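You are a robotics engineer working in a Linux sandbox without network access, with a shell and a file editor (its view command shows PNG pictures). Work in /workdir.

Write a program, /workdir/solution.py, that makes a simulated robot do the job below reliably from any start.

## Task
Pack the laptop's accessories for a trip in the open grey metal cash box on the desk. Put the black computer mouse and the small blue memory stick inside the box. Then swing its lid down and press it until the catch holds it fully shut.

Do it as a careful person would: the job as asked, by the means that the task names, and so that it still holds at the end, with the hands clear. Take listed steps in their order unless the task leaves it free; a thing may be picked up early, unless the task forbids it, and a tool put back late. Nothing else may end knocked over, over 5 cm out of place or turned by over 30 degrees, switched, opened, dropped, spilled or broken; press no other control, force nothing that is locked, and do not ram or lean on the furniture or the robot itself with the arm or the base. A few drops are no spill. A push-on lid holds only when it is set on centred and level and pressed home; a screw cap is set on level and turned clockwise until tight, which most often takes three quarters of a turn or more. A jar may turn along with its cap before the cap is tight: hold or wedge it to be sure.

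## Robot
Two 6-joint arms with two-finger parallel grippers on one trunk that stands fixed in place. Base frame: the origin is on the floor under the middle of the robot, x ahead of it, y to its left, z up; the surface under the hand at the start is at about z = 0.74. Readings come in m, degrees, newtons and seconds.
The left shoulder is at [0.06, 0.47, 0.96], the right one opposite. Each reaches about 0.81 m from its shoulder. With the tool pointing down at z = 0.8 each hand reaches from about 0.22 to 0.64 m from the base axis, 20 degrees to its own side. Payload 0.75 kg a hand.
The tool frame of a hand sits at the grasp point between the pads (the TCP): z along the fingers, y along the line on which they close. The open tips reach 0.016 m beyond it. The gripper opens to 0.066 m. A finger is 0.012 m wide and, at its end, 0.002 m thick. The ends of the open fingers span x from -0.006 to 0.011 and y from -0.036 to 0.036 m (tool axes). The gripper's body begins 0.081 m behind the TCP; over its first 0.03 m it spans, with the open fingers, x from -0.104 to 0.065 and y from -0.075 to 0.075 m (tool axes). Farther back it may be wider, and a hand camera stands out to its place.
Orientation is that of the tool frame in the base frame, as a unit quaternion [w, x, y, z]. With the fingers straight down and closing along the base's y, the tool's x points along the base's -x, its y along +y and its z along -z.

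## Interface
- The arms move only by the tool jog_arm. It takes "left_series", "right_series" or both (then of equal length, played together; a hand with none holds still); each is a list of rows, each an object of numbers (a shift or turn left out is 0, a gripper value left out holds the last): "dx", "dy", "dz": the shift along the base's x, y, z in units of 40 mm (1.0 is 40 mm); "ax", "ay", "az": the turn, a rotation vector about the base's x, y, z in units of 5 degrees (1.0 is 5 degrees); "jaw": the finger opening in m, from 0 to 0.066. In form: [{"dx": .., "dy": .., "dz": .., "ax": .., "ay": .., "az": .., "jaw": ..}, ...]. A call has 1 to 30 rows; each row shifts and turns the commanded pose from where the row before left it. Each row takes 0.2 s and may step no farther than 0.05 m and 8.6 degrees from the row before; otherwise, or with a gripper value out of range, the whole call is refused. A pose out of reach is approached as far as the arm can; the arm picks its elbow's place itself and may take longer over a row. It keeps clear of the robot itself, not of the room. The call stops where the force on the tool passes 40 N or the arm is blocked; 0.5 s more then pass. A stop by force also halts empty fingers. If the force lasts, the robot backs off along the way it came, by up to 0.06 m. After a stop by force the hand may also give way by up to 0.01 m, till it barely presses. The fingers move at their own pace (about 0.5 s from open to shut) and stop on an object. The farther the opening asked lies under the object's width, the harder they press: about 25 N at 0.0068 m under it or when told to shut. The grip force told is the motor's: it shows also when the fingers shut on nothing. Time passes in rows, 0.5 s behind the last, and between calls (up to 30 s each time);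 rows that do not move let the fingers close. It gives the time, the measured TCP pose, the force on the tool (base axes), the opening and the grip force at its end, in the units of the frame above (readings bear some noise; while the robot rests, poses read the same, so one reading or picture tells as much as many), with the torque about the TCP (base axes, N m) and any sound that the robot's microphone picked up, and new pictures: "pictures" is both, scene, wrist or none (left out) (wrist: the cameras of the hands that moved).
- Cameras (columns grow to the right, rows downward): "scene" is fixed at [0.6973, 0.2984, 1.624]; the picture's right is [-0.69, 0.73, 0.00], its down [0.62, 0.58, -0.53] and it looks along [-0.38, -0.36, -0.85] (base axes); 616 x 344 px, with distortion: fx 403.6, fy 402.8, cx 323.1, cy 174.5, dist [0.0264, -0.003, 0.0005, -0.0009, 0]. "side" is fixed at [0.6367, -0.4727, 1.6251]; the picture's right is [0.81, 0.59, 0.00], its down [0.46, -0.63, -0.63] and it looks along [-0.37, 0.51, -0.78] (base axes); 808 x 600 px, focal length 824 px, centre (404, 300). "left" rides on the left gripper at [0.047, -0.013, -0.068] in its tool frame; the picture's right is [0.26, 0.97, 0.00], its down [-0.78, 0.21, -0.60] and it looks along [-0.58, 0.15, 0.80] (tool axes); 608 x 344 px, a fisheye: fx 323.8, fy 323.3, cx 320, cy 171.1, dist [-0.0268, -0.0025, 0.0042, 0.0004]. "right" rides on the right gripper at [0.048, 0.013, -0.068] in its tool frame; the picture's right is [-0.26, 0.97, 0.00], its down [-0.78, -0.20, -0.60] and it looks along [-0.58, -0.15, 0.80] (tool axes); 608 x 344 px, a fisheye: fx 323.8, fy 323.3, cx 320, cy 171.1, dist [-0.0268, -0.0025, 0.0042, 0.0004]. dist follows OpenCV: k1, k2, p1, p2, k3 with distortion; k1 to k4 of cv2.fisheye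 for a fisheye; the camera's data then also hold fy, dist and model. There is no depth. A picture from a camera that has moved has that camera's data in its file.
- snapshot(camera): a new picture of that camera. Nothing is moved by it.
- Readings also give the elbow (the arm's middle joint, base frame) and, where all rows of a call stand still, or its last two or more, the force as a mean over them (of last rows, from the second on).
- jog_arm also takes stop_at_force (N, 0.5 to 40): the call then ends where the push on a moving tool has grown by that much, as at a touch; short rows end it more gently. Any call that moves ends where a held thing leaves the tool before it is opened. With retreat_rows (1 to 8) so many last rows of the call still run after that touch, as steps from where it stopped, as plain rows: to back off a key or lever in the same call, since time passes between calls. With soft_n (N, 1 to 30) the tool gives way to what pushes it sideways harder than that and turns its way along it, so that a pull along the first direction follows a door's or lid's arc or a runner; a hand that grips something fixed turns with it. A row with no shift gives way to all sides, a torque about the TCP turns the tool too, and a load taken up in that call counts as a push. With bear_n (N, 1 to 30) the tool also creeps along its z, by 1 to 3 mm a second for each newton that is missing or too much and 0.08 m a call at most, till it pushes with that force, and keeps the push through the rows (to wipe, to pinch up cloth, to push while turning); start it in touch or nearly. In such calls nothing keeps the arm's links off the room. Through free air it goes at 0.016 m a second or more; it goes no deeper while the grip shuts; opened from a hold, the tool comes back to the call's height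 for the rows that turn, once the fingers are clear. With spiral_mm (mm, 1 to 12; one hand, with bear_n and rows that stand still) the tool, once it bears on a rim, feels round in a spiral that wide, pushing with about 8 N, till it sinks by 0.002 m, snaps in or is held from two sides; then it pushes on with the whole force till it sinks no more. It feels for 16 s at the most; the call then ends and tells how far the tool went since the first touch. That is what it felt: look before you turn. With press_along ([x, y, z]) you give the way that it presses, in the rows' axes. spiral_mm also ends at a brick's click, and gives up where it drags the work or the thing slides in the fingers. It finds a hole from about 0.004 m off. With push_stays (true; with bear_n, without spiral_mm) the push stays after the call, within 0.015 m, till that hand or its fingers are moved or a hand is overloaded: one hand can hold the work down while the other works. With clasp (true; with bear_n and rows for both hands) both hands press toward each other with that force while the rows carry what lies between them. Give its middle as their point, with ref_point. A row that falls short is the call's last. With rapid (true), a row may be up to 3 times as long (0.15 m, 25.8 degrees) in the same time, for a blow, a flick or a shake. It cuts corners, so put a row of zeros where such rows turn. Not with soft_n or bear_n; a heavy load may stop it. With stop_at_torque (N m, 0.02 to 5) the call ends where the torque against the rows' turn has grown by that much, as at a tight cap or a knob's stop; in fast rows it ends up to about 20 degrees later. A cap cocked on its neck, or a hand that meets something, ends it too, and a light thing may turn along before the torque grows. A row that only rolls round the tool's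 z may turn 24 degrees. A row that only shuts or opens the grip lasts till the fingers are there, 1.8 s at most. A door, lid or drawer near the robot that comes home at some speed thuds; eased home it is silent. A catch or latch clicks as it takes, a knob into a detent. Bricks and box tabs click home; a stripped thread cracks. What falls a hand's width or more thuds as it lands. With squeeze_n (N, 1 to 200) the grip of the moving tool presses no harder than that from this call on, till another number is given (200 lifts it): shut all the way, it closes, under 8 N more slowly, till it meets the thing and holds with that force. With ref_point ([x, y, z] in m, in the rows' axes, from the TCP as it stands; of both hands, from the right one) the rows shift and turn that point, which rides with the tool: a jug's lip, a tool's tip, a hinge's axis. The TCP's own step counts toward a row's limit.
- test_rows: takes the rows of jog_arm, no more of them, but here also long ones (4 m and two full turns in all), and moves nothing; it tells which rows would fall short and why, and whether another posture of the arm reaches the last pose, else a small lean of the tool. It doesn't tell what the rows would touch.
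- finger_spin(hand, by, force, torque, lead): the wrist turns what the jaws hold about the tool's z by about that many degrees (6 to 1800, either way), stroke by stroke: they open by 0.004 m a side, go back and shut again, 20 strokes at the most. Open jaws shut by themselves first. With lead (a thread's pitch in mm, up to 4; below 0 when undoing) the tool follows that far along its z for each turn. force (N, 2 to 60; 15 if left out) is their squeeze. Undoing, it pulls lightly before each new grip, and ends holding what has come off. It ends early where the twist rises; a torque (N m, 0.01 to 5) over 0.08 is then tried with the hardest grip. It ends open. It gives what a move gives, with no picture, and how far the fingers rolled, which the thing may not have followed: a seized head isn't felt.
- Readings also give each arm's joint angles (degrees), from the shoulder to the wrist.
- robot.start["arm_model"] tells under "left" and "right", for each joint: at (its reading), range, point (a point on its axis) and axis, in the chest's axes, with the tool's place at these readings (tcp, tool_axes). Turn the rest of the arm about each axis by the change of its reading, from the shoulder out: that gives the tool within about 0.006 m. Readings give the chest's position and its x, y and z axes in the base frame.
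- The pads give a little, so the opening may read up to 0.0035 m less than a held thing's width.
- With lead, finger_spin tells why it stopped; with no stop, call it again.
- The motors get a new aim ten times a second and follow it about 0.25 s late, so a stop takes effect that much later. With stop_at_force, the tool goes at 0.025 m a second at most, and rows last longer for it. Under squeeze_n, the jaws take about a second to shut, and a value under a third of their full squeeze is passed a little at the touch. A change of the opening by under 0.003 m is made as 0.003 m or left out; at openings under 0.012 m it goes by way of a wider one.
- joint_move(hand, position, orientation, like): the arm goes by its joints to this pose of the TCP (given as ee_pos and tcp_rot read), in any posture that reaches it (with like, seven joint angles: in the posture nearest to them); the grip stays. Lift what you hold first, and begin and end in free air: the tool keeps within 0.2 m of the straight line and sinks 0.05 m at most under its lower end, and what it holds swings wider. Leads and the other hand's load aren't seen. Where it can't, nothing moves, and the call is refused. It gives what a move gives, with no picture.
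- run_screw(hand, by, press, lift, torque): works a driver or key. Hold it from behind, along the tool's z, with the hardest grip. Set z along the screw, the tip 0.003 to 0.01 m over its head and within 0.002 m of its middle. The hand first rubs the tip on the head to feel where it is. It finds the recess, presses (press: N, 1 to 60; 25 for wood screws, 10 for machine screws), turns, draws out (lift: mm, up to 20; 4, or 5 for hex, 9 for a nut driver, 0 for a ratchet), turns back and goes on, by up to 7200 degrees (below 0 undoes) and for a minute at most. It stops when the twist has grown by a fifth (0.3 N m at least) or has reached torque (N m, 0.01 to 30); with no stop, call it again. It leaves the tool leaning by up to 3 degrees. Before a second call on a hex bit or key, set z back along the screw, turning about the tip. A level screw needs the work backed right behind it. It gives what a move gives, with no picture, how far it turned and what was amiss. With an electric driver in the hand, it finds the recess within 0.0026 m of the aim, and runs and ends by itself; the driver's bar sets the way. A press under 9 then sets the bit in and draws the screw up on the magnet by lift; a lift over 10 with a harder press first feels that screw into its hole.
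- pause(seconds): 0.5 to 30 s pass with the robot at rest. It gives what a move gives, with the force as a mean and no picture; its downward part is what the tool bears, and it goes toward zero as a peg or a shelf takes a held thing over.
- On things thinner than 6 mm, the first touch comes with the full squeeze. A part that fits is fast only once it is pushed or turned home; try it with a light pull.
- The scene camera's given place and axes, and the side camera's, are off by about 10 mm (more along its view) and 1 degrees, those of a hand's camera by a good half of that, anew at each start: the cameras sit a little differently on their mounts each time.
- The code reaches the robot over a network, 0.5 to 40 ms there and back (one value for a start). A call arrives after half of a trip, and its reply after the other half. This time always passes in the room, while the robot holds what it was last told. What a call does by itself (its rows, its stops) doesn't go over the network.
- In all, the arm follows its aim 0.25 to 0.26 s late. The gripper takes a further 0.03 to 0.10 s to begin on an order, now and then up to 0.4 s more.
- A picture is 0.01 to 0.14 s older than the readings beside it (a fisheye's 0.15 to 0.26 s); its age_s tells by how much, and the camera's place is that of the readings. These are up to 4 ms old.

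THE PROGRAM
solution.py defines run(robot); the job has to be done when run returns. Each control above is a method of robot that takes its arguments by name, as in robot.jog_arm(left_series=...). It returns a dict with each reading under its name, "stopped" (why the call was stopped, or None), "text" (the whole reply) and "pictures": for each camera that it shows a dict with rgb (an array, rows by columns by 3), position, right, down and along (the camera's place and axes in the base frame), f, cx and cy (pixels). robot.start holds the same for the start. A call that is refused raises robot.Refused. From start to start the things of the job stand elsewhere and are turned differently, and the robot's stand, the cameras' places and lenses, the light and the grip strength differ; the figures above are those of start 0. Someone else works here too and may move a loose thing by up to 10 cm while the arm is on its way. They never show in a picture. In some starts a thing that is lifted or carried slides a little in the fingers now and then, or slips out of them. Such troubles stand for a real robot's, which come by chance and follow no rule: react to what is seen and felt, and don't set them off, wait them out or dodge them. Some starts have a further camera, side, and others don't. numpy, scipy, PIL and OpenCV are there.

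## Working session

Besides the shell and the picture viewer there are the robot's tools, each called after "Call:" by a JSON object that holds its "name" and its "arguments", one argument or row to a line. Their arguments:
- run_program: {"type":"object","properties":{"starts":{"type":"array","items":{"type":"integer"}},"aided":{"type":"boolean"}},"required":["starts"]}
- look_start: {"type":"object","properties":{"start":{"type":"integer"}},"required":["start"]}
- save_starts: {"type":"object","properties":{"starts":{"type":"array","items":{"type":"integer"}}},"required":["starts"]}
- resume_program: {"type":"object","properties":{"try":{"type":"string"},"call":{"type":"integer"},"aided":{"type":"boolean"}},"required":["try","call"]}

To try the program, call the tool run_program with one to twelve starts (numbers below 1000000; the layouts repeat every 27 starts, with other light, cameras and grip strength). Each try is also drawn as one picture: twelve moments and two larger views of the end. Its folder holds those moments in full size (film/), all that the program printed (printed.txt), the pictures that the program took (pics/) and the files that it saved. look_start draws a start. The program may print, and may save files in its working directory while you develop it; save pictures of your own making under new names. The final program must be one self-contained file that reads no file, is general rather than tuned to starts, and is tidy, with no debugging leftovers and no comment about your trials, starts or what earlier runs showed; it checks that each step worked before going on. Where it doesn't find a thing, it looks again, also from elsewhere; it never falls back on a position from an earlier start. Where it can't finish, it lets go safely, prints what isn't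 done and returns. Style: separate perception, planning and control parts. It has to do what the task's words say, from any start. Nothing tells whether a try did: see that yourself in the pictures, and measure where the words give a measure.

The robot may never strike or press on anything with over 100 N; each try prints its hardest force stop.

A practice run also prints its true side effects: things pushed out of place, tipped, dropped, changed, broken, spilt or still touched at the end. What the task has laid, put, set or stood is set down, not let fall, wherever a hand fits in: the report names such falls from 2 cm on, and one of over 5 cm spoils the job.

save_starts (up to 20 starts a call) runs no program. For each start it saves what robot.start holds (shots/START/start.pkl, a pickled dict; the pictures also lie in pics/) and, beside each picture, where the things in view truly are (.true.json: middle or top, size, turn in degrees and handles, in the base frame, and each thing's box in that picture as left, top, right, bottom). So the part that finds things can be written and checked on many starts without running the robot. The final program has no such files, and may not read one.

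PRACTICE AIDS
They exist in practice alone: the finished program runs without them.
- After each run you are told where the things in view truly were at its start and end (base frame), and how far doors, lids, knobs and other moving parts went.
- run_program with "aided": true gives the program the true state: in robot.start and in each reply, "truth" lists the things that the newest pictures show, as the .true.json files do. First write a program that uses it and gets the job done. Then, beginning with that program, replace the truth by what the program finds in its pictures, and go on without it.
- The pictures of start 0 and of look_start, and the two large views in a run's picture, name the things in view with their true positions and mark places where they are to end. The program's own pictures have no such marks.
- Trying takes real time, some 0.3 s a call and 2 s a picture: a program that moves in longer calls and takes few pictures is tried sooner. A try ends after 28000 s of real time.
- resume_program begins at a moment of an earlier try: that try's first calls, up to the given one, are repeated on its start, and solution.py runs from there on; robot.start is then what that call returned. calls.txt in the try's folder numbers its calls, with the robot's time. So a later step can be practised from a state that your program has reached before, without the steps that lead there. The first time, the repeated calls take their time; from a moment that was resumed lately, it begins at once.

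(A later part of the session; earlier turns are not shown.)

Call:
{"name": "run_program", "arguments": {
  "starts": [190,191,192,193,196,198,201,205,207,208,210,212]
}}

```text
start 190: the program ran to its end; ended at 251 s after 166 calls; force stops 0; side effects: none; picture: runs/022_start190/film.png
truly, at the start (base frame, m): computer mouse middle [0.537, 0.156, 0.757], turned -107.0 degrees; cash box top [0.454, -0.048, 0.744], turned -159.0 degrees; memory stick middle [0.352, 0.152, 0.744], turned 113.0 degrees; cash box lid middle [0.501, -0.169, 0.874], turned to 105.0 degrees (shut 0.0, open 105.0); cash box middle [0.454, -0.048, 0.766], turned -159.0 degrees
truly, at the end (base frame, m): computer mouse middle [0.409, -0.063, 0.761], turned -84.0 degrees; cash box top [0.454, -0.048, 0.744], turned -159.0 degrees; memory stick middle [0.485, -0.003, 0.748], turned -81.0 degrees; cash box lid middle [0.453, -0.046, 0.816], turned to -0.0 degrees (shut 0.0, open 105.0)
truly, parts that move: cash box lid turns from 0 (shut) to 105 (open) degrees: 105 at the start, -0 to 105 on the way, -0 at the end; laptop enter key slides from 0 (shut) to 1 (open) mm: -0 at the start, -0 to -0 on the way, -0 at the end; laptop period key slides from 0 (shut) to 1 (open) mm: -0 at the start, -0 to -0 on the way, -0 at the end; laptop semicolon key slides from 0 (shut) to 1 (open) mm: -0 at the start, -0 to -0 on the way, -0 at the end; laptop delete key slides from 0 (shut) to 1 (open) mm: -0 at the start, -0 to -0 on the way, -0 at the end; laptop comma key slides from 0 (shut) to 1 (open) mm: -0 at the start, -0 to -0 on the way, -0 at the end; laptop p key slides from 0 (shut) to 1 (open) mm: -0 at the start, -0 to -0 on the way, -0 at the end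; laptop l key slides from 0 (shut) to 1 (open) mm: -0 at the start, -0 to -0 on the way, -0 at the end
Done: the mouse and the memory stick are in the box and its lid is shut.

start 191: the program ran to its end; ended at 332 s after 268 calls; force stops 0; side effects: none; picture: runs/022_start191/film.png
truly, at the start (base frame, m): computer mouse middle [0.591, 0.126, 0.757], turned -157.0 degrees; cash box top [0.479, -0.075, 0.744], turned 165.0 degrees; memory stick middle [0.312, 0.218, 0.744], turned -105.0 degrees; cash box lid middle [0.445, -0.201, 0.874], turned to 105.0 degrees (shut 0.0, open 105.0); cash box middle [0.479, -0.075, 0.766], turned 165.0 degrees; laptop enter key middle [0.557, 0.242, 0.757], slid to -0.0 (shut 0.0, open 0.001); laptop period key middle [0.534, 0.288, 0.757], slid to -0.0 (shut 0.0, open 0.001); laptop semicolon key middle [0.557, 0.277, 0.757], slid to -0.0 (shut 0.0, open 0.001); laptop comma key middle [0.534, 0.311, 0.757], slid to -0.0 (shut 0.0, open 0.001); laptop l key middle [0.557, 0.299, 0.757], slid to -0.0 (shut 0.0, open 0.001); laptop m key middle [0.534, 0.333, 0.757], slid to -0.0 (shut 0.0, open 0.001); laptop p key middle [0.579, 0.277, 0.757], slid to -0.0 (shut 0.0, open 0.001); laptop k key middle [0.557, 0.322, 0.757], slid to -0.0 (shut 0.0, open 0.001); laptop delete key middle [0.602, 0.238, 0.757], slid to -0.0 (shut 0.0, open 0.001); laptop n key middle [0.534, 0.356, 0.757], slid to -0.0 (shut 0.0, open 0.001); laptop o key middle [0.579, 0.299, 0.757], slid to -0.0 (shut 0.0, open 0.001)
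truly, at the end (base frame, m): computer mouse middle [0.434, -0.058, 0.761], turned 163.0 degrees; memory stick middle [0.526, -0.093, 0.748], turned -1.0 degrees; cash box lid middle [0.48, -0.073, 0.816], turned to -0.0 degrees (shut 0.0, open 105.0)
truly, parts that move: cash box lid turns from 0 (shut) to 105 (open) degrees: 105 at the start, -0 to 105 on the way, -0 at the end; laptop enter key slides from 0 (shut) to 1 (open) mm: -0 at the start, -0 to -0 on the way, -0 at the end; laptop period key slides from 0 (shut) to 1 (open) mm: -0 at the start, -0 to -0 on the way, -0 at the end; laptop semicolon key slides from 0 (shut) to 1 (open) mm: -0 at the start, -0 to -0 on the way, -0 at the end; laptop comma key slides from 0 (shut) to 1 (open) mm: -0 at the start, -0 to -0 on the way, -0 at the end; laptop l key slides from 0 (shut) to 1 (open) mm: -0 at the start, -0 to -0 on the way, -0 at the end; laptop m key slides from 0 (shut) to 1 (open) mm: -0 at the start, -0 to -0 on the way, -0 at the end; laptop p key slides from 0 (shut) to 1 (open) mm: -0 at the start, -0 to -0 on the way, -0 at the end
Trying again: the left arm stopped in row 5 (left hand): the held thing left the tool.
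Done: the mouse and the memory stick are in the box and its lid is shut.

start 192: the program ran to its end; ended at 228 s after 155 calls; force stops 0; side effects: none; picture: runs/022_start192/film.png
truly, at the start (base frame, m): computer mouse middle [0.397, 0.119, 0.757], turned -83.0 degrees; cash box top [0.345, -0.083, 0.744], turned -175.0 degrees; memory stick middle [0.227, 0.134, 0.744], turned -31.0 degrees; cash box lid middle [0.355, -0.213, 0.874], turned to 105.0 degrees (shut 0.0, open 105.0); cash box middle [0.345, -0.083, 0.766], turned -175.0 degrees; laptop enter key middle [0.457, 0.242, 0.757], slid to -0.0 (shut 0.0, open 0.001); laptop period key middle [0.434, 0.288, 0.757], slid to -0.0 (shut 0.0, open 0.001); laptop semicolon key middle [0.457, 0.277, 0.757], slid to -0.0 (shut 0.0, open 0.001); laptop delete key middle [0.502, 0.238, 0.757], slid to -0.0 (shut 0.0, open 0.001); laptop comma key middle [0.434, 0.311, 0.757], slid to -0.0 (shut 0.0, open 0.001); laptop p key middle [0.479, 0.277, 0.757], slid to -0.0 (shut 0.0, open 0.001); laptop l key middle [0.457, 0.299, 0.757], slid to -0.0 (shut 0.0, open 0.001); laptop power button middle [0.532, 0.22, 0.757], slid to -0.0 (shut 0.0, open 0.001); laptop zero key middle [0.502, 0.277, 0.757], slid to -0.0 (shut 0.0, open 0.001); laptop o key middle [0.479, 0.299, 0.757], slid to -0.0 (shut 0.0, open 0.001); laptop m key middle [0.434, 0.333, 0.757], slid to -0.0 (shut 0.0, open 0.001)
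truly, at the end (base frame, m): computer mouse middle [0.3, -0.077, 0.761], turned -113.0 degrees; cash box top [0.345, -0.083, 0.744], turned -175.0 degrees; memory stick middle [0.397, -0.076, 0.748], turned 97.0 degrees; cash box lid middle [0.345, -0.081, 0.816], turned to -0.0 degrees (shut 0.0, open 105.0); laptop shift key middle [0.434, 0.495, 0.757], slid to -0.0 (shut 0.0, open 0.001); tied cable hank middle [0.486, -0.726, 0.778], turned -29.0 degrees; laptop z key middle [0.434, 0.468, 0.757], slid to -0.0 (shut 0.0, open 0.001); tied cable hank middle [0.42, -0.835, 0.763], turned -30.0 degrees; tied cable hank middle [0.484, -0.722, 0.758], turned -34.0 degrees
truly, parts that move: cash box lid turns from 0 (shut) to 105 (open) degrees: 105 at the start, -0 to 105 on the way, -0 at the end; laptop enter key slides from 0 (shut) to 1 (open) mm: -0 at the start, -0 to -0 on the way, -0 at the end; laptop period key slides from 0 (shut) to 1 (open) mm: -0 at the start, -0 to -0 on the way, -0 at the end; laptop semicolon key slides from 0 (shut) to 1 (open) mm: -0 at the start, -0 to -0 on the way, -0 at the end; laptop delete key slides from 0 (shut) to 1 (open) mm: -0 at the start, -0 to -0 on the way, -0 at the end; laptop comma key slides from 0 (shut) to 1 (open) mm: -0 at the start, -0 to -0 on the way, -0 at the end; laptop p key slides from 0 (shut) to 1 (open) mm: -0 at the start, -0 to -0 on the way, -0 at the end; laptop l key slides from 0 (shut) to 1 (open) mm: -0 at the start, -0 to -0 on the way, -0 at the end
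Done: the mouse and the memory stick are in the box and its lid is shut.

start 193: the program ran to its end; ended at 253 s after 175 calls; force stops 0; side effects: none; picture: runs/022_start193/film.png
truly, at the start (base frame, m): computer mouse middle [0.509, 0.007, 0.757], turned -139.0 degrees; cash box top [0.362, -0.158, 0.744], turned 178.0 degrees; memory stick middle [0.326, 0.091, 0.744], turned -83.0 degrees; cash box lid middle [0.357, -0.288, 0.874], turned to 105.0 degrees (shut 0.0, open 105.0); laptop enter key middle [0.457, 0.192, 0.757], slid to -0.0 (shut 0.0, open 0.001); cash box middle [0.362, -0.158, 0.766], turned 178.0 degrees; laptop period key middle [0.434, 0.238, 0.757], slid to -0.0 (shut 0.0, open 0.001); laptop semicolon key middle [0.457, 0.227, 0.757], slid to -0.0 (shut 0.0, open 0.001); laptop delete key middle [0.502, 0.188, 0.757], slid to -0.0 (shut 0.0, open 0.001); laptop comma key middle [0.434, 0.261, 0.757], slid to -0.0 (shut 0.0, open 0.001); laptop p key middle [0.479, 0.227, 0.757], slid to -0.0 (shut 0.0, open 0.001); laptop l key middle [0.457, 0.249, 0.757], slid to -0.0 (shut 0.0, open 0.001); laptop power button middle [0.532, 0.17, 0.757], slid to -0.0 (shut 0.0, open 0.001); laptop m key middle [0.434, 0.283, 0.757], slid to -0.0 (shut 0.0, open 0.001); laptop o key middle [0.479, 0.249, 0.757], slid to -0.0 (shut 0.0, open 0.001); laptop zero key middle [0.502, 0.227, 0.757], slid to -0.0 (shut 0.0, open 0.001)
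truly, at the end (base frame, m): computer mouse middle [0.394, -0.16, 0.761], turned 148.0 degrees; cash box top [0.362, -0.158, 0.744], turned 178.0 degrees; memory stick middle [0.294, -0.161, 0.748], turned 30.0 degrees; cash box lid middle [0.362, -0.156, 0.816], turned to -0.0 degrees (shut 0.0, open 105.0)
truly, parts that move: cash box lid turns from 0 (shut) to 105 (open) degrees: 105 at the start, -0 to 105 on the way, -0 at the end; laptop enter key slides from 0 (shut) to 1 (open) mm: -0 at the start, -0 to -0 on the way, -0 at the end; laptop period key slides from 0 (shut) to 1 (open) mm: -0 at the start, -0 to -0 on the way, -0 at the end; laptop semicolon key slides from 0 (shut) to 1 (open) mm: -0 at the start, -0 to -0 on the way, -0 at the end; laptop delete key slides from 0 (shut) to 1 (open) mm: -0 at the start, -0 to -0 on the way, -0 at the end; laptop comma key slides from 0 (shut) to 1 (open) mm: -0 at the start, -0 to -0 on the way, -0 at the end; laptop p key slides from 0 (shut) to 1 (open) mm: -0 at the start, -0 to -0 on the way, -0 at the end; laptop l key slides from 0 (shut) to 1 (open) mm: -0 at the start, -0 to -0 on the way, -0 at the end
Trying again: the computer mouse is not where it was expected.
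Done: the mouse and the memory stick are in the box and its lid is shut.

start 196: the program ran to its end; ended at 293 s after 201 calls; force stops 0; side effects: none; picture: runs/022_start196/film.png
truly, at the start (base frame, m): computer mouse middle [0.57, 0.154, 0.757], turned 130.0 degrees; cash box top [0.429, -0.119, 0.744], turned -179.0 degrees; memory stick middle [0.312, 0.138, 0.744], turned 13.0 degrees; cash box lid middle [0.431, -0.249, 0.874], turned to 105.0 degrees (shut 0.0, open 105.0); document envelope middle [0.594, 0.821, 0.962], turned -89.0 degrees; agenda middle [0.602, 0.817, 0.947], turned -89.0 degrees; stuffed envelope middle [0.605, 0.826, 0.967], turned -93.0 degrees; report middle [0.603, 0.823, 0.937], turned -88.0 degrees; document envelope middle [0.591, 0.824, 0.895], turned -91.0 degrees; stuffed envelope middle [0.594, 0.835, 0.901], turned -87.0 degrees; time book middle [0.603, 0.823, 0.875], turned -88.0 degrees; report middle [0.604, 0.834, 0.885], turned -88.0 degrees; laptop shift key middle [0.484, 0.545, 0.757], slid to -0.0 (shut 0.0, open 0.001); stuffed envelope middle [0.596, 0.828, 0.843], turned -91.0 degrees; magazine middle [0.603, 0.815, 0.837], turned -88.0 degrees; diary middle [0.595, 0.825, 0.828], turned -90.0 degrees
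truly, at the end (base frame, m): computer mouse middle [0.401, -0.116, 0.761], turned 104.0 degrees; cash box top [0.429, -0.119, 0.744], turned -179.0 degrees; memory stick middle [0.489, -0.135, 0.748], turned 135.0 degrees; cash box lid middle [0.429, -0.117, 0.816], turned to -0.0 degrees (shut 0.0, open 105.0); tied cable hank middle [0.47, -0.785, 0.763], turned -30.0 degrees
truly, parts that move: cash box lid turns from 0 (shut) to 105 (open) degrees: 105 at the start, -0 to 105 on the way, -0 at the end; laptop shift key slides from 0 (shut) to 1 (open) mm: -0 at the start, -0 to -0 on the way, -0 at the end; laptop enter key slides from 0 (shut) to 1 (open) mm: -0 at the start, -0 to -0 on the way, -0 at the end; laptop delete key slides from 0 (shut) to 1 (open) mm: -0 at the start, -0 to -0 on the way, -0 at the end; laptop power button slides from 0 (shut) to 1 (open) mm: -0 at the start, -0 to -0 on the way, -0 at the end; laptop semicolon key slides from 0 (shut) to 1 (open) mm: -0 at the start, -0 to -0 on the way, -0 at the end; laptop period key slides from 0 (shut) to 1 (open) mm: -0 at the start, -0 to -0 on the way, -0 at the end; laptop p key slides from 0 (shut) to 1 (open) mm: -0 at the start, -0 to -0 on the way, -0 at the end
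Done: the mouse and the memory stick are in the box and its lid is shut.

start 198: the program ran to its end; ended at 264 s after 176 calls; force stops 0; side effects: none; picture: runs/022_start198/film.png
truly, at the start (base frame, m): computer mouse middle [0.583, 0.208, 0.757], turned -123.0 degrees; cash box top [0.487, -0.022, 0.744], turned -170.0 degrees; memory stick middle [0.303, 0.252, 0.744], turned 174.0 degrees; cash box lid middle [0.509, -0.15, 0.874], turned to 105.0 degrees (shut 0.0, open 105.0); laptop enter key middle [0.557, 0.342, 0.757], slid to -0.0 (shut 0.0, open 0.001); cash box middle [0.487, -0.022, 0.766], turned -170.0 degrees; laptop period key middle [0.534, 0.388, 0.757], slid to -0.0 (shut 0.0, open 0.001); laptop semicolon key middle [0.557, 0.377, 0.757], slid to -0.0 (shut 0.0, open 0.001); laptop comma key middle [0.534, 0.411, 0.757], slid to -0.0 (shut 0.0, open 0.001); laptop l key middle [0.557, 0.399, 0.757], slid to -0.0 (shut 0.0, open 0.001); laptop delete key middle [0.602, 0.338, 0.757], slid to -0.0 (shut 0.0, open 0.001); laptop p key middle [0.579, 0.377, 0.757], slid to -0.0 (shut 0.0, open 0.001); laptop m key middle [0.534, 0.433, 0.757], slid to -0.0 (shut 0.0, open 0.001); laptop k key middle [0.557, 0.422, 0.757], slid to -0.0 (shut 0.0, open 0.001); laptop o key middle [0.579, 0.399, 0.757], slid to -0.0 (shut 0.0, open 0.001); laptop zero key middle [0.602, 0.377, 0.757], slid to -0.0 (shut 0.0, open 0.001)
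truly, at the end (base frame, m): computer mouse middle [0.445, -0.029, 0.761], turned 146.0 degrees; cash box top [0.487, -0.022, 0.744], turned -170.0 degrees; memory stick middle [0.513, 0.014, 0.748], turned -77.0 degrees; cash box lid middle [0.487, -0.02, 0.816], turned to -0.0 degrees (shut 0.0, open 105.0)
truly, parts that move: cash box lid turns from 0 (shut) to 105 (open) degrees: 105 at the start, -0 to 105 on the way, -0 at the end; laptop enter key slides from 0 (shut) to 1 (open) mm: -0 at the start, -0 to -0 on the way, -0 at the end; laptop period key slides from 0 (shut) to 1 (open) mm: -0 at the start, -0 to -0 on the way, -0 at the end; laptop semicolon key slides from 0 (shut) to 1 (open) mm: -0 at the start, -0 to -0 on the way, -0 at the end; laptop comma key slides from 0 (shut) to 1 (open) mm: -0 at the start, -0 to -0 on the way, -0 at the end; laptop l key slides from 0 (shut) to 1 (open) mm: -0 at the start, -0 to -0 on the way, -0 at the end; laptop delete key slides from 0 (shut) to 1 (open) mm: -0 at the start, -0 to -0 on the way, -0 at the end; laptop p key slides from 0 (shut) to 1 (open) mm: -0 at the start, -0 to -0 on the way, -0 at the end
Trying again: the memory stick is not where it was expected.
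Done: the mouse and the memory stick are in the box and its lid is shut.

start 201: the program ran to its end; ended at 320 s after 254 calls; force stops 0; side effects: none; picture: runs/022_start201/film.png
truly, at the start (base frame, m): computer mouse middle [0.389, 0.095, 0.757], turned -82.0 degrees; cash box top [0.399, -0.132, 0.744], turned 155.0 degrees; memory stick middle [0.237, 0.085, 0.744], turned 110.0 degrees; cash box lid middle [0.343, -0.249, 0.874], turned to 105.0 degrees (shut 0.0, open 105.0); cash box middle [0.399, -0.132, 0.766], turned 155.0 degrees; laptop enter key middle [0.457, 0.242, 0.757], slid to -0.0 (shut 0.0, open 0.001); laptop period key middle [0.434, 0.288, 0.757], slid to -0.0 (shut 0.0, open 0.001); laptop semicolon key middle [0.457, 0.277, 0.757], slid to -0.0 (shut 0.0, open 0.001); laptop delete key middle [0.502, 0.238, 0.757], slid to -0.0 (shut 0.0, open 0.001); laptop comma key middle [0.434, 0.311, 0.757], slid to -0.0 (shut 0.0, open 0.001); laptop p key middle [0.479, 0.277, 0.757], slid to -0.0 (shut 0.0, open 0.001); laptop l key middle [0.457, 0.299, 0.757], slid to -0.0 (shut 0.0, open 0.001); laptop power button middle [0.532, 0.22, 0.757], slid to -0.0 (shut 0.0, open 0.001); laptop o key middle [0.479, 0.299, 0.757], slid to -0.0 (shut 0.0, open 0.001); laptop zero key middle [0.502, 0.277, 0.757], slid to -0.0 (shut 0.0, open 0.001); laptop m key middle [0.434, 0.333, 0.757], slid to -0.0 (shut 0.0, open 0.001)
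truly, at the end (base frame, m): computer mouse middle [0.442, -0.162, 0.761], turned 99.0 degrees; memory stick middle [0.342, -0.139, 0.748], turned -175.0 degrees; cash box lid middle [0.4, -0.13, 0.816], turned to -0.0 degrees (shut 0.0, open 105.0); tied cable hank middle [0.486, -0.726, 0.778], turned -29.0 degrees
truly, parts that move: cash box lid turns from 0 (shut) to 105 (open) degrees: 105 at the start, -0 to 105 on the way, -0 at the end; laptop enter key slides from 0 (shut) to 1 (open) mm: -0 at the start, -0 to -0 on the way, -0 at the end; laptop period key slides from 0 (shut) to 1 (open) mm: -0 at the start, -0 to -0 on the way, -0 at the end; laptop semicolon key slides from 0 (shut) to 1 (open) mm: -0 at the start, -0 to -0 on the way, -0 at the end; laptop delete key slides from 0 (shut) to 1 (open) mm: -0 at the start, -0 to -0 on the way, -0 at the end; laptop comma key slides from 0 (shut) to 1 (open) mm: -0 at the start, -0 to -0 on the way, -0 at the end; laptop p key slides from 0 (shut) to 1 (open) mm: -0 at the start, -0 to -0 on the way, -0 at the end; laptop l key slides from 0 (shut) to 1 (open) mm: -0 at the start, -0 to -0 on the way, -0 at the end
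Trying again: the right arm stopped in row 5 (right hand): the held thing left the tool.
Done: the mouse and the memory stick are in the box and its lid is shut.

start 205: the program ran to its end; ended at 234 s after 156 calls; force stops 1, the hardest at 40 N; side effects: none; picture: runs/022_start205/film.png
truly, at the start (base frame, m): computer mouse middle [0.494, 0.137, 0.757], turned 176.0 degrees; cash box top [0.36, -0.067, 0.744], turned -130.0 degrees; memory stick middle [0.308, 0.128, 0.744], turned 136.0 degrees; cash box lid middle [0.46, -0.15, 0.874], turned to 105.0 degrees (shut 0.0, open 105.0); cash box middle [0.36, -0.067, 0.766], turned -130.0 degrees; laptop enter key middle [0.507, 0.292, 0.757], slid to -0.0 (shut 0.0, open 0.001); laptop period key middle [0.484, 0.338, 0.757], slid to -0.0 (shut 0.0, open 0.001); laptop semicolon key middle [0.507, 0.327, 0.757], slid to -0.0 (shut 0.0, open 0.001)
truly, at the end (base frame, m): computer mouse middle [0.387, -0.029, 0.761], turned 165.0 degrees; cash box top [0.36, -0.067, 0.744], turned -130.0 degrees; memory stick middle [0.305, -0.079, 0.748], turned -40.0 degrees; cash box lid middle [0.358, -0.065, 0.816], turned to -0.0 degrees (shut 0.0, open 105.0)
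truly, parts that move: cash box lid turns from 0 (shut) to 105 (open) degrees: 105 at the start, -0 to 105 on the way, -0 at the end; laptop enter key slides from 0 (shut) to 1 (open) mm: -0 at the start, -0 to -0 on the way, -0 at the end; laptop period key slides from 0 (shut) to 1 (open) mm: -0 at the start, -0 to -0 on the way, -0 at the end; laptop semicolon key slides from 0 (shut) to 1 (open) mm: -0 at the start, -0 to -0 on the way, -0 at the end; laptop delete key slides from 0 (shut) to 1 (open) mm: -0 at the start, -0 to -0 on the way, -0 at the end; laptop power button slides from 0 (shut) to 1 (open) mm: -0 at the start, -0 to -0 on the way, -0 at the end; laptop p key slides from 0 (shut) to 1 (open) mm: -0 at the start, -0 to -0 on the way, -0 at the end; laptop zero key slides from 0 (shut) to 1 (open) mm: -0 at the start, -0 to -0 on the way, -0 at the end
Done: the mouse and the memory stick are in the box and its lid is shut.

start 207: the program ran to its end; ended at 239 s after 161 calls; force stops 0; side effects: none; picture: runs/022_start207/film.png
truly, at the start (base frame, m): computer mouse middle [0.353, 0.101, 0.757], turned 7.0 degrees; cash box top [0.333, -0.114, 0.744], turned -104.0 degrees; memory stick middle [0.23, 0.113, 0.744], turned 47.0 degrees; cash box lid middle [0.459, -0.145, 0.874], turned to 105.0 degrees (shut 0.0, open 105.0); cash box middle [0.333, -0.114, 0.766], turned -104.0 degrees; laptop enter key middle [0.457, 0.242, 0.757], slid to -0.0 (shut 0.0, open 0.001); laptop period key middle [0.434, 0.288, 0.757], slid to -0.0 (shut 0.0, open 0.001); laptop semicolon key middle [0.457, 0.277, 0.757], slid to -0.0 (shut 0.0, open 0.001); laptop delete key middle [0.502, 0.238, 0.757], slid to -0.0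 (shut 0.0, open 0.001); laptop p key middle [0.479, 0.277, 0.757], slid to -0.0 (shut 0.0, open 0.001); laptop comma key middle [0.434, 0.311, 0.757], slid to -0.0 (shut 0.0, open 0.001); laptop l key middle [0.457, 0.299, 0.757], slid to -0.0 (shut 0.0, open 0.001); laptop power button middle [0.532, 0.22, 0.757], slid to -0.0 (shut 0.0, open 0.001); laptop zero key middle [0.502, 0.277, 0.757], slid to -0.0 (shut 0.0, open 0.001); laptop o key middle [0.479, 0.299, 0.757], slid to -0.0 (shut 0.0, open 0.001); laptop m key middle [0.434, 0.333, 0.757], slid to -0.0 (shut 0.0, open 0.001)
truly, at the end (base frame, m): computer mouse middle [0.343, -0.072, 0.761], turned -58.0 degrees; memory stick middle [0.314, -0.163, 0.748], turned 133.0 degrees; cash box lid middle [0.331, -0.113, 0.816], turned to -0.0 degrees (shut 0.0, open 105.0); document envelope middle [0.544, 0.771, 0.962], turned -89.0 degrees; stuffed envelope middle [0.555, 0.776, 0.967], turned -93.0 degrees; agenda middle [0.552, 0.767, 0.947], turned -89.0 degrees; magazine middle [0.554, 0.772, 0.955], turned -89.0 degrees; report middle [0.553, 0.773, 0.937], turned -88.0 degrees; document envelope middle [0.541, 0.774, 0.895], turned -91.0 degrees; stuffed envelope middle [0.544, 0.785, 0.901], turned -87.0 degrees; report middle [0.554, 0.784, 0.885], turned -88.0 degrees; tied cable hank middle [0.486, -0.726, 0.778], turned -29.0 degrees; time book middle [0.553, 0.773, 0.875], turned -88.0 degrees; laptop shift key middle [0.434, 0.495, 0.757], slid to -0.0 (shut 0.0, open 0.001); tied cable hank middle [0.42, -0.835, 0.763], turned -30.0 degrees
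truly, parts that move: cash box lid turns from 0 (shut) to 105 (open) degrees: 105 at the start, -0 to 105 on the way, -0 at the end; laptop enter key slides from 0 (shut) to 1 (open) mm: -0 at the start, -0 to -0 on the way, -0 at the end; laptop period key slides from 0 (shut) to 1 (open) mm: -0 at the start, -0 to -0 on the way, -0 at the end; laptop semicolon key slides from 0 (shut) to 1 (open) mm: -0 at the start, -0 to -0 on the way, -0 at the end; laptop delete key slides from 0 (shut) to 1 (open) mm: -0 at the start, -0 to -0 on the way, -0 at the end; laptop p key slides from 0 (shut) to 1 (open) mm: -0 at the start, -0 to -0 on the way, -0 at the end; laptop comma key slides from 0 (shut) to 1 (open) mm: -0 at the start, -0 to -0 on the way, -0 at the end; laptop l key slides from 0 (shut) to 1 (open) mm: -0 at the start, -0 to -0 on the way, -0 at the end
Done: the mouse and the memory stick are in the box and its lid is shut.

start 208: the program ran to its end; ended at 225 s after 156 calls; force stops 0; side effects: none; picture: runs/022_start208/film.png
truly, at the start (base frame, m): computer mouse middle [0.44, 0.117, 0.757], turned 78.0 degrees; cash box top [0.432, -0.078, 0.744], turned -167.0 degrees; memory stick middle [0.274, 0.145, 0.744], turned -171.0 degrees; cash box lid middle [0.461, -0.205, 0.874], turned to 105.0 degrees (shut 0.0, open 105.0); cash box middle [0.432, -0.078, 0.766], turned -167.0 degrees; laptop enter key middle [0.507, 0.292, 0.757], slid to -0.0 (shut 0.0, open 0.001); laptop period key middle [0.484, 0.338, 0.757], slid to -0.0 (shut 0.0, open 0.001); laptop semicolon key middle [0.507, 0.327, 0.757], slid to -0.0 (shut 0.0, open 0.001)
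truly, at the end (base frame, m): computer mouse middle [0.399, -0.082, 0.761], turned 100.0 degrees; cash box top [0.432, -0.078, 0.744], turned -167.0 degrees; memory stick middle [0.486, -0.051, 0.748], turned -76.0 degrees; cash box lid middle [0.432, -0.076, 0.816], turned to -0.0 degrees (shut 0.0, open 105.0)
truly, parts that move: cash box lid turns from 0 (shut) to 105 (open) degrees: 105 at the start, -0 to 105 on the way, -0 at the end; laptop enter key slides from 0 (shut) to 1 (open) mm: -0 at the start, -0 to -0 on the way, -0 at the end; laptop period key slides from 0 (shut) to 1 (open) mm: -0 at the start, -0 to -0 on the way, -0 at the end; laptop semicolon key slides from 0 (shut) to 1 (open) mm: -0 at the start, -0 to -0 on the way, -0 at the end; laptop delete key slides from 0 (shut) to 1 (open) mm: -0 at the start, -0 to -0 on the way, -0 at the end; laptop power button slides from 0 (shut) to 1 (open) mm: -0 at the start, -0 to -0 on the way, -0 at the end; laptop p key slides from 0 (shut) to 1 (open) mm: -0 at the start, -0 to -0 on the way, -0 at the end; laptop zero key slides from 0 (shut) to 1 (open) mm: -0 at the start, -0 to -0 on the way, -0 at the end
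Trying again: the computer mouse is not where it was expected.
Done: the mouse and the memory stick are in the box and its lid is shut.

start 210: the program ran to its end; ended at 221 s after 160 calls; force stops 0; side effects: none; picture: runs/022_start210/film.png
truly, at the start (base frame, m): computer mouse middle [0.414, 0.032, 0.757], turned 144.0 degrees; cash box top [0.345, -0.148, 0.744], turned -174.0 degrees; memory stick middle [0.246, 0.053, 0.744], turned 75.0 degrees; cash box lid middle [0.358, -0.277, 0.874], turned to 105.0 degrees (shut 0.0, open 105.0); cash box middle [0.345, -0.148, 0.766], turned -174.0 degrees; laptop enter key middle [0.457, 0.192, 0.757], slid to -0.0 (shut 0.0, open 0.001); laptop period key middle [0.434, 0.238, 0.757], slid to -0.0 (shut 0.0, open 0.001); laptop semicolon key middle [0.457, 0.227, 0.757], slid to -0.0 (shut 0.0, open 0.001); laptop delete key middle [0.502, 0.188, 0.757], slid to -0.0 (shut 0.0, open 0.001); laptop p key middle [0.479, 0.227, 0.757], slid to -0.0 (shut 0.0, open 0.001); laptop comma key middle [0.434, 0.261, 0.757], slid to -0.0 (shut 0.0, open 0.001); laptop power button middle [0.532, 0.17, 0.757], slid to -0.0 (shut 0.0, open 0.001); laptop l key middle [0.457, 0.249, 0.757], slid to -0.0 (shut 0.0, open 0.001); laptop zero key middle [0.502, 0.227, 0.757], slid to -0.0 (shut 0.0, open 0.001); laptop o key middle [0.479, 0.249, 0.757], slid to -0.0 (shut 0.0, open 0.001); laptop m key middle [0.434, 0.283, 0.757], slid to -0.0 (shut 0.0, open 0.001)
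truly, at the end (base frame, m): computer mouse middle [0.304, -0.153, 0.761], turned -114.0 degrees; memory stick middle [0.399, -0.122, 0.748], turned -38.0 degrees; cash box lid middle [0.345, -0.146, 0.816], turned to -0.0 degrees (shut 0.0, open 105.0); tied cable hank middle [0.486, -0.776, 0.778], turned -29.0 degrees
truly, parts that move: cash box lid turns from 0 (shut) to 105 (open) degrees: 105 at the start, -0 to 105 on the way, -0 at the end; laptop enter key slides from 0 (shut) to 1 (open) mm: -0 at the start, -0 to -0 on the way, -0 at the end; laptop period key slides from 0 (shut) to 1 (open) mm: -0 at the start, -0 to -0 on the way, -0 at the end; laptop semicolon key slides from 0 (shut) to 1 (open) mm: -0 at the start, -0 to -0 on the way, -0 at the end; laptop delete key slides from 0 (shut) to 1 (open) mm: -0 at the start, -0 to -0 on the way, -0 at the end; laptop p key slides from 0 (shut) to 1 (open) mm: -0 at the start, -0 to -0 on the way, -0 at the end; laptop comma key slides from 0 (shut) to 1 (open) mm: -0 at the start, -0 to -0 on the way, -0 at the end; laptop power button slides from 0 (shut) to 1 (open) mm: -0 at the start, -0 to -0 on the way, -0 at the end
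Trying again: the computer mouse is not where it was expected.
Done: the mouse and the memory stick are in the box and its lid is shut.

start 212: the program ran to its end; ended at 277 s after 213 calls; force stops 0; side effects: none; picture: runs/022_start212/film.png
truly, at the start (base frame, m): computer mouse middle [0.485, 0.123, 0.757], turned 14.0 degrees; cash box top [0.503, -0.173, 0.744], turned -177.0 degrees; memory stick middle [0.227, 0.084, 0.744], turned 3.0 degrees; cash box lid middle [0.509, -0.303, 0.874], turned to 105.0 degrees (shut 0.0, open 105.0); cash box middle [0.503, -0.173, 0.766], turned -177.0 degrees; laptop enter key middle [0.457, 0.242, 0.757], slid to -0.0 (shut 0.0, open 0.001); laptop period key middle [0.434, 0.288, 0.757], slid to -0.0 (shut 0.0, open 0.001); laptop semicolon key middle [0.457, 0.277, 0.757], slid to -0.0 (shut 0.0, open 0.001); laptop delete key middle [0.502, 0.238, 0.757], slid to -0.0 (shut 0.0, open 0.001); laptop p key middle [0.479, 0.277, 0.757], slid to -0.0 (shut 0.0, open 0.001); laptop power button middle [0.532, 0.22, 0.757], slid to -0.0 (shut 0.0, open 0.001); laptop comma key middle [0.434, 0.311, 0.757], slid to -0.0 (shut 0.0, open 0.001); laptop l key middle [0.457, 0.299, 0.757], slid to -0.0 (shut 0.0, open 0.001); laptop zero key middle [0.502, 0.277, 0.757], slid to -0.0 (shut 0.0, open 0.001); laptop o key middle [0.479, 0.299, 0.757], slid to -0.0 (shut 0.0, open 0.001); laptop m key middle [0.434, 0.333, 0.757], slid to -0.0 (shut 0.0, open 0.001)
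truly, at the end (base frame, m): computer mouse middle [0.458, -0.174, 0.761], turned -133.0 degrees; cash box top [0.503, -0.173, 0.744], turned -177.0 degrees; cash box lid middle [0.503, -0.171, 0.816], turned to -0.0 degrees (shut 0.0, open 105.0); tied cable hank middle [0.486, -0.726, 0.778], turned -29.0 degrees; tied cable hank middle [0.42, -0.835, 0.763], turned -30.0 degrees; tied cable hank middle [0.484, -0.722, 0.758], turned -34.0 degrees
truly, parts that move: cash box lid turns from 0 (shut) to 105 (open) degrees: 105 at the start, -0 to 105 on the way, -0 at the end; laptop enter key slides from 0 (shut) to 1 (open) mm: -0 at the start, -0 to -0 on the way, -0 at the end; laptop period key slides from 0 (shut) to 1 (open) mm: -0 at the start, -0 to -0 on the way, -0 at the end; laptop semicolon key slides from 0 (shut) to 1 (open) mm: -0 at the start, -0 to -0 on the way, -0 at the end; laptop delete key slides from 0 (shut) to 1 (open) mm: -0 at the start, -0 to -0 on the way, -0 at the end; laptop p key slides from 0 (shut) to 1 (open) mm: -0 at the start, -0 to -0 on the way, -0 at the end; laptop power button slides from 0 (shut) to 1 (open) mm: -0 at the start, -0 to -0 on the way, -0 at the end; laptop comma key slides from 0 (shut) to 1 (open) mm: -0 at the start, -0 to -0 on the way, -0 at the end
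Done: the mouse and the memory stick are in the box and its lid is shut.
```

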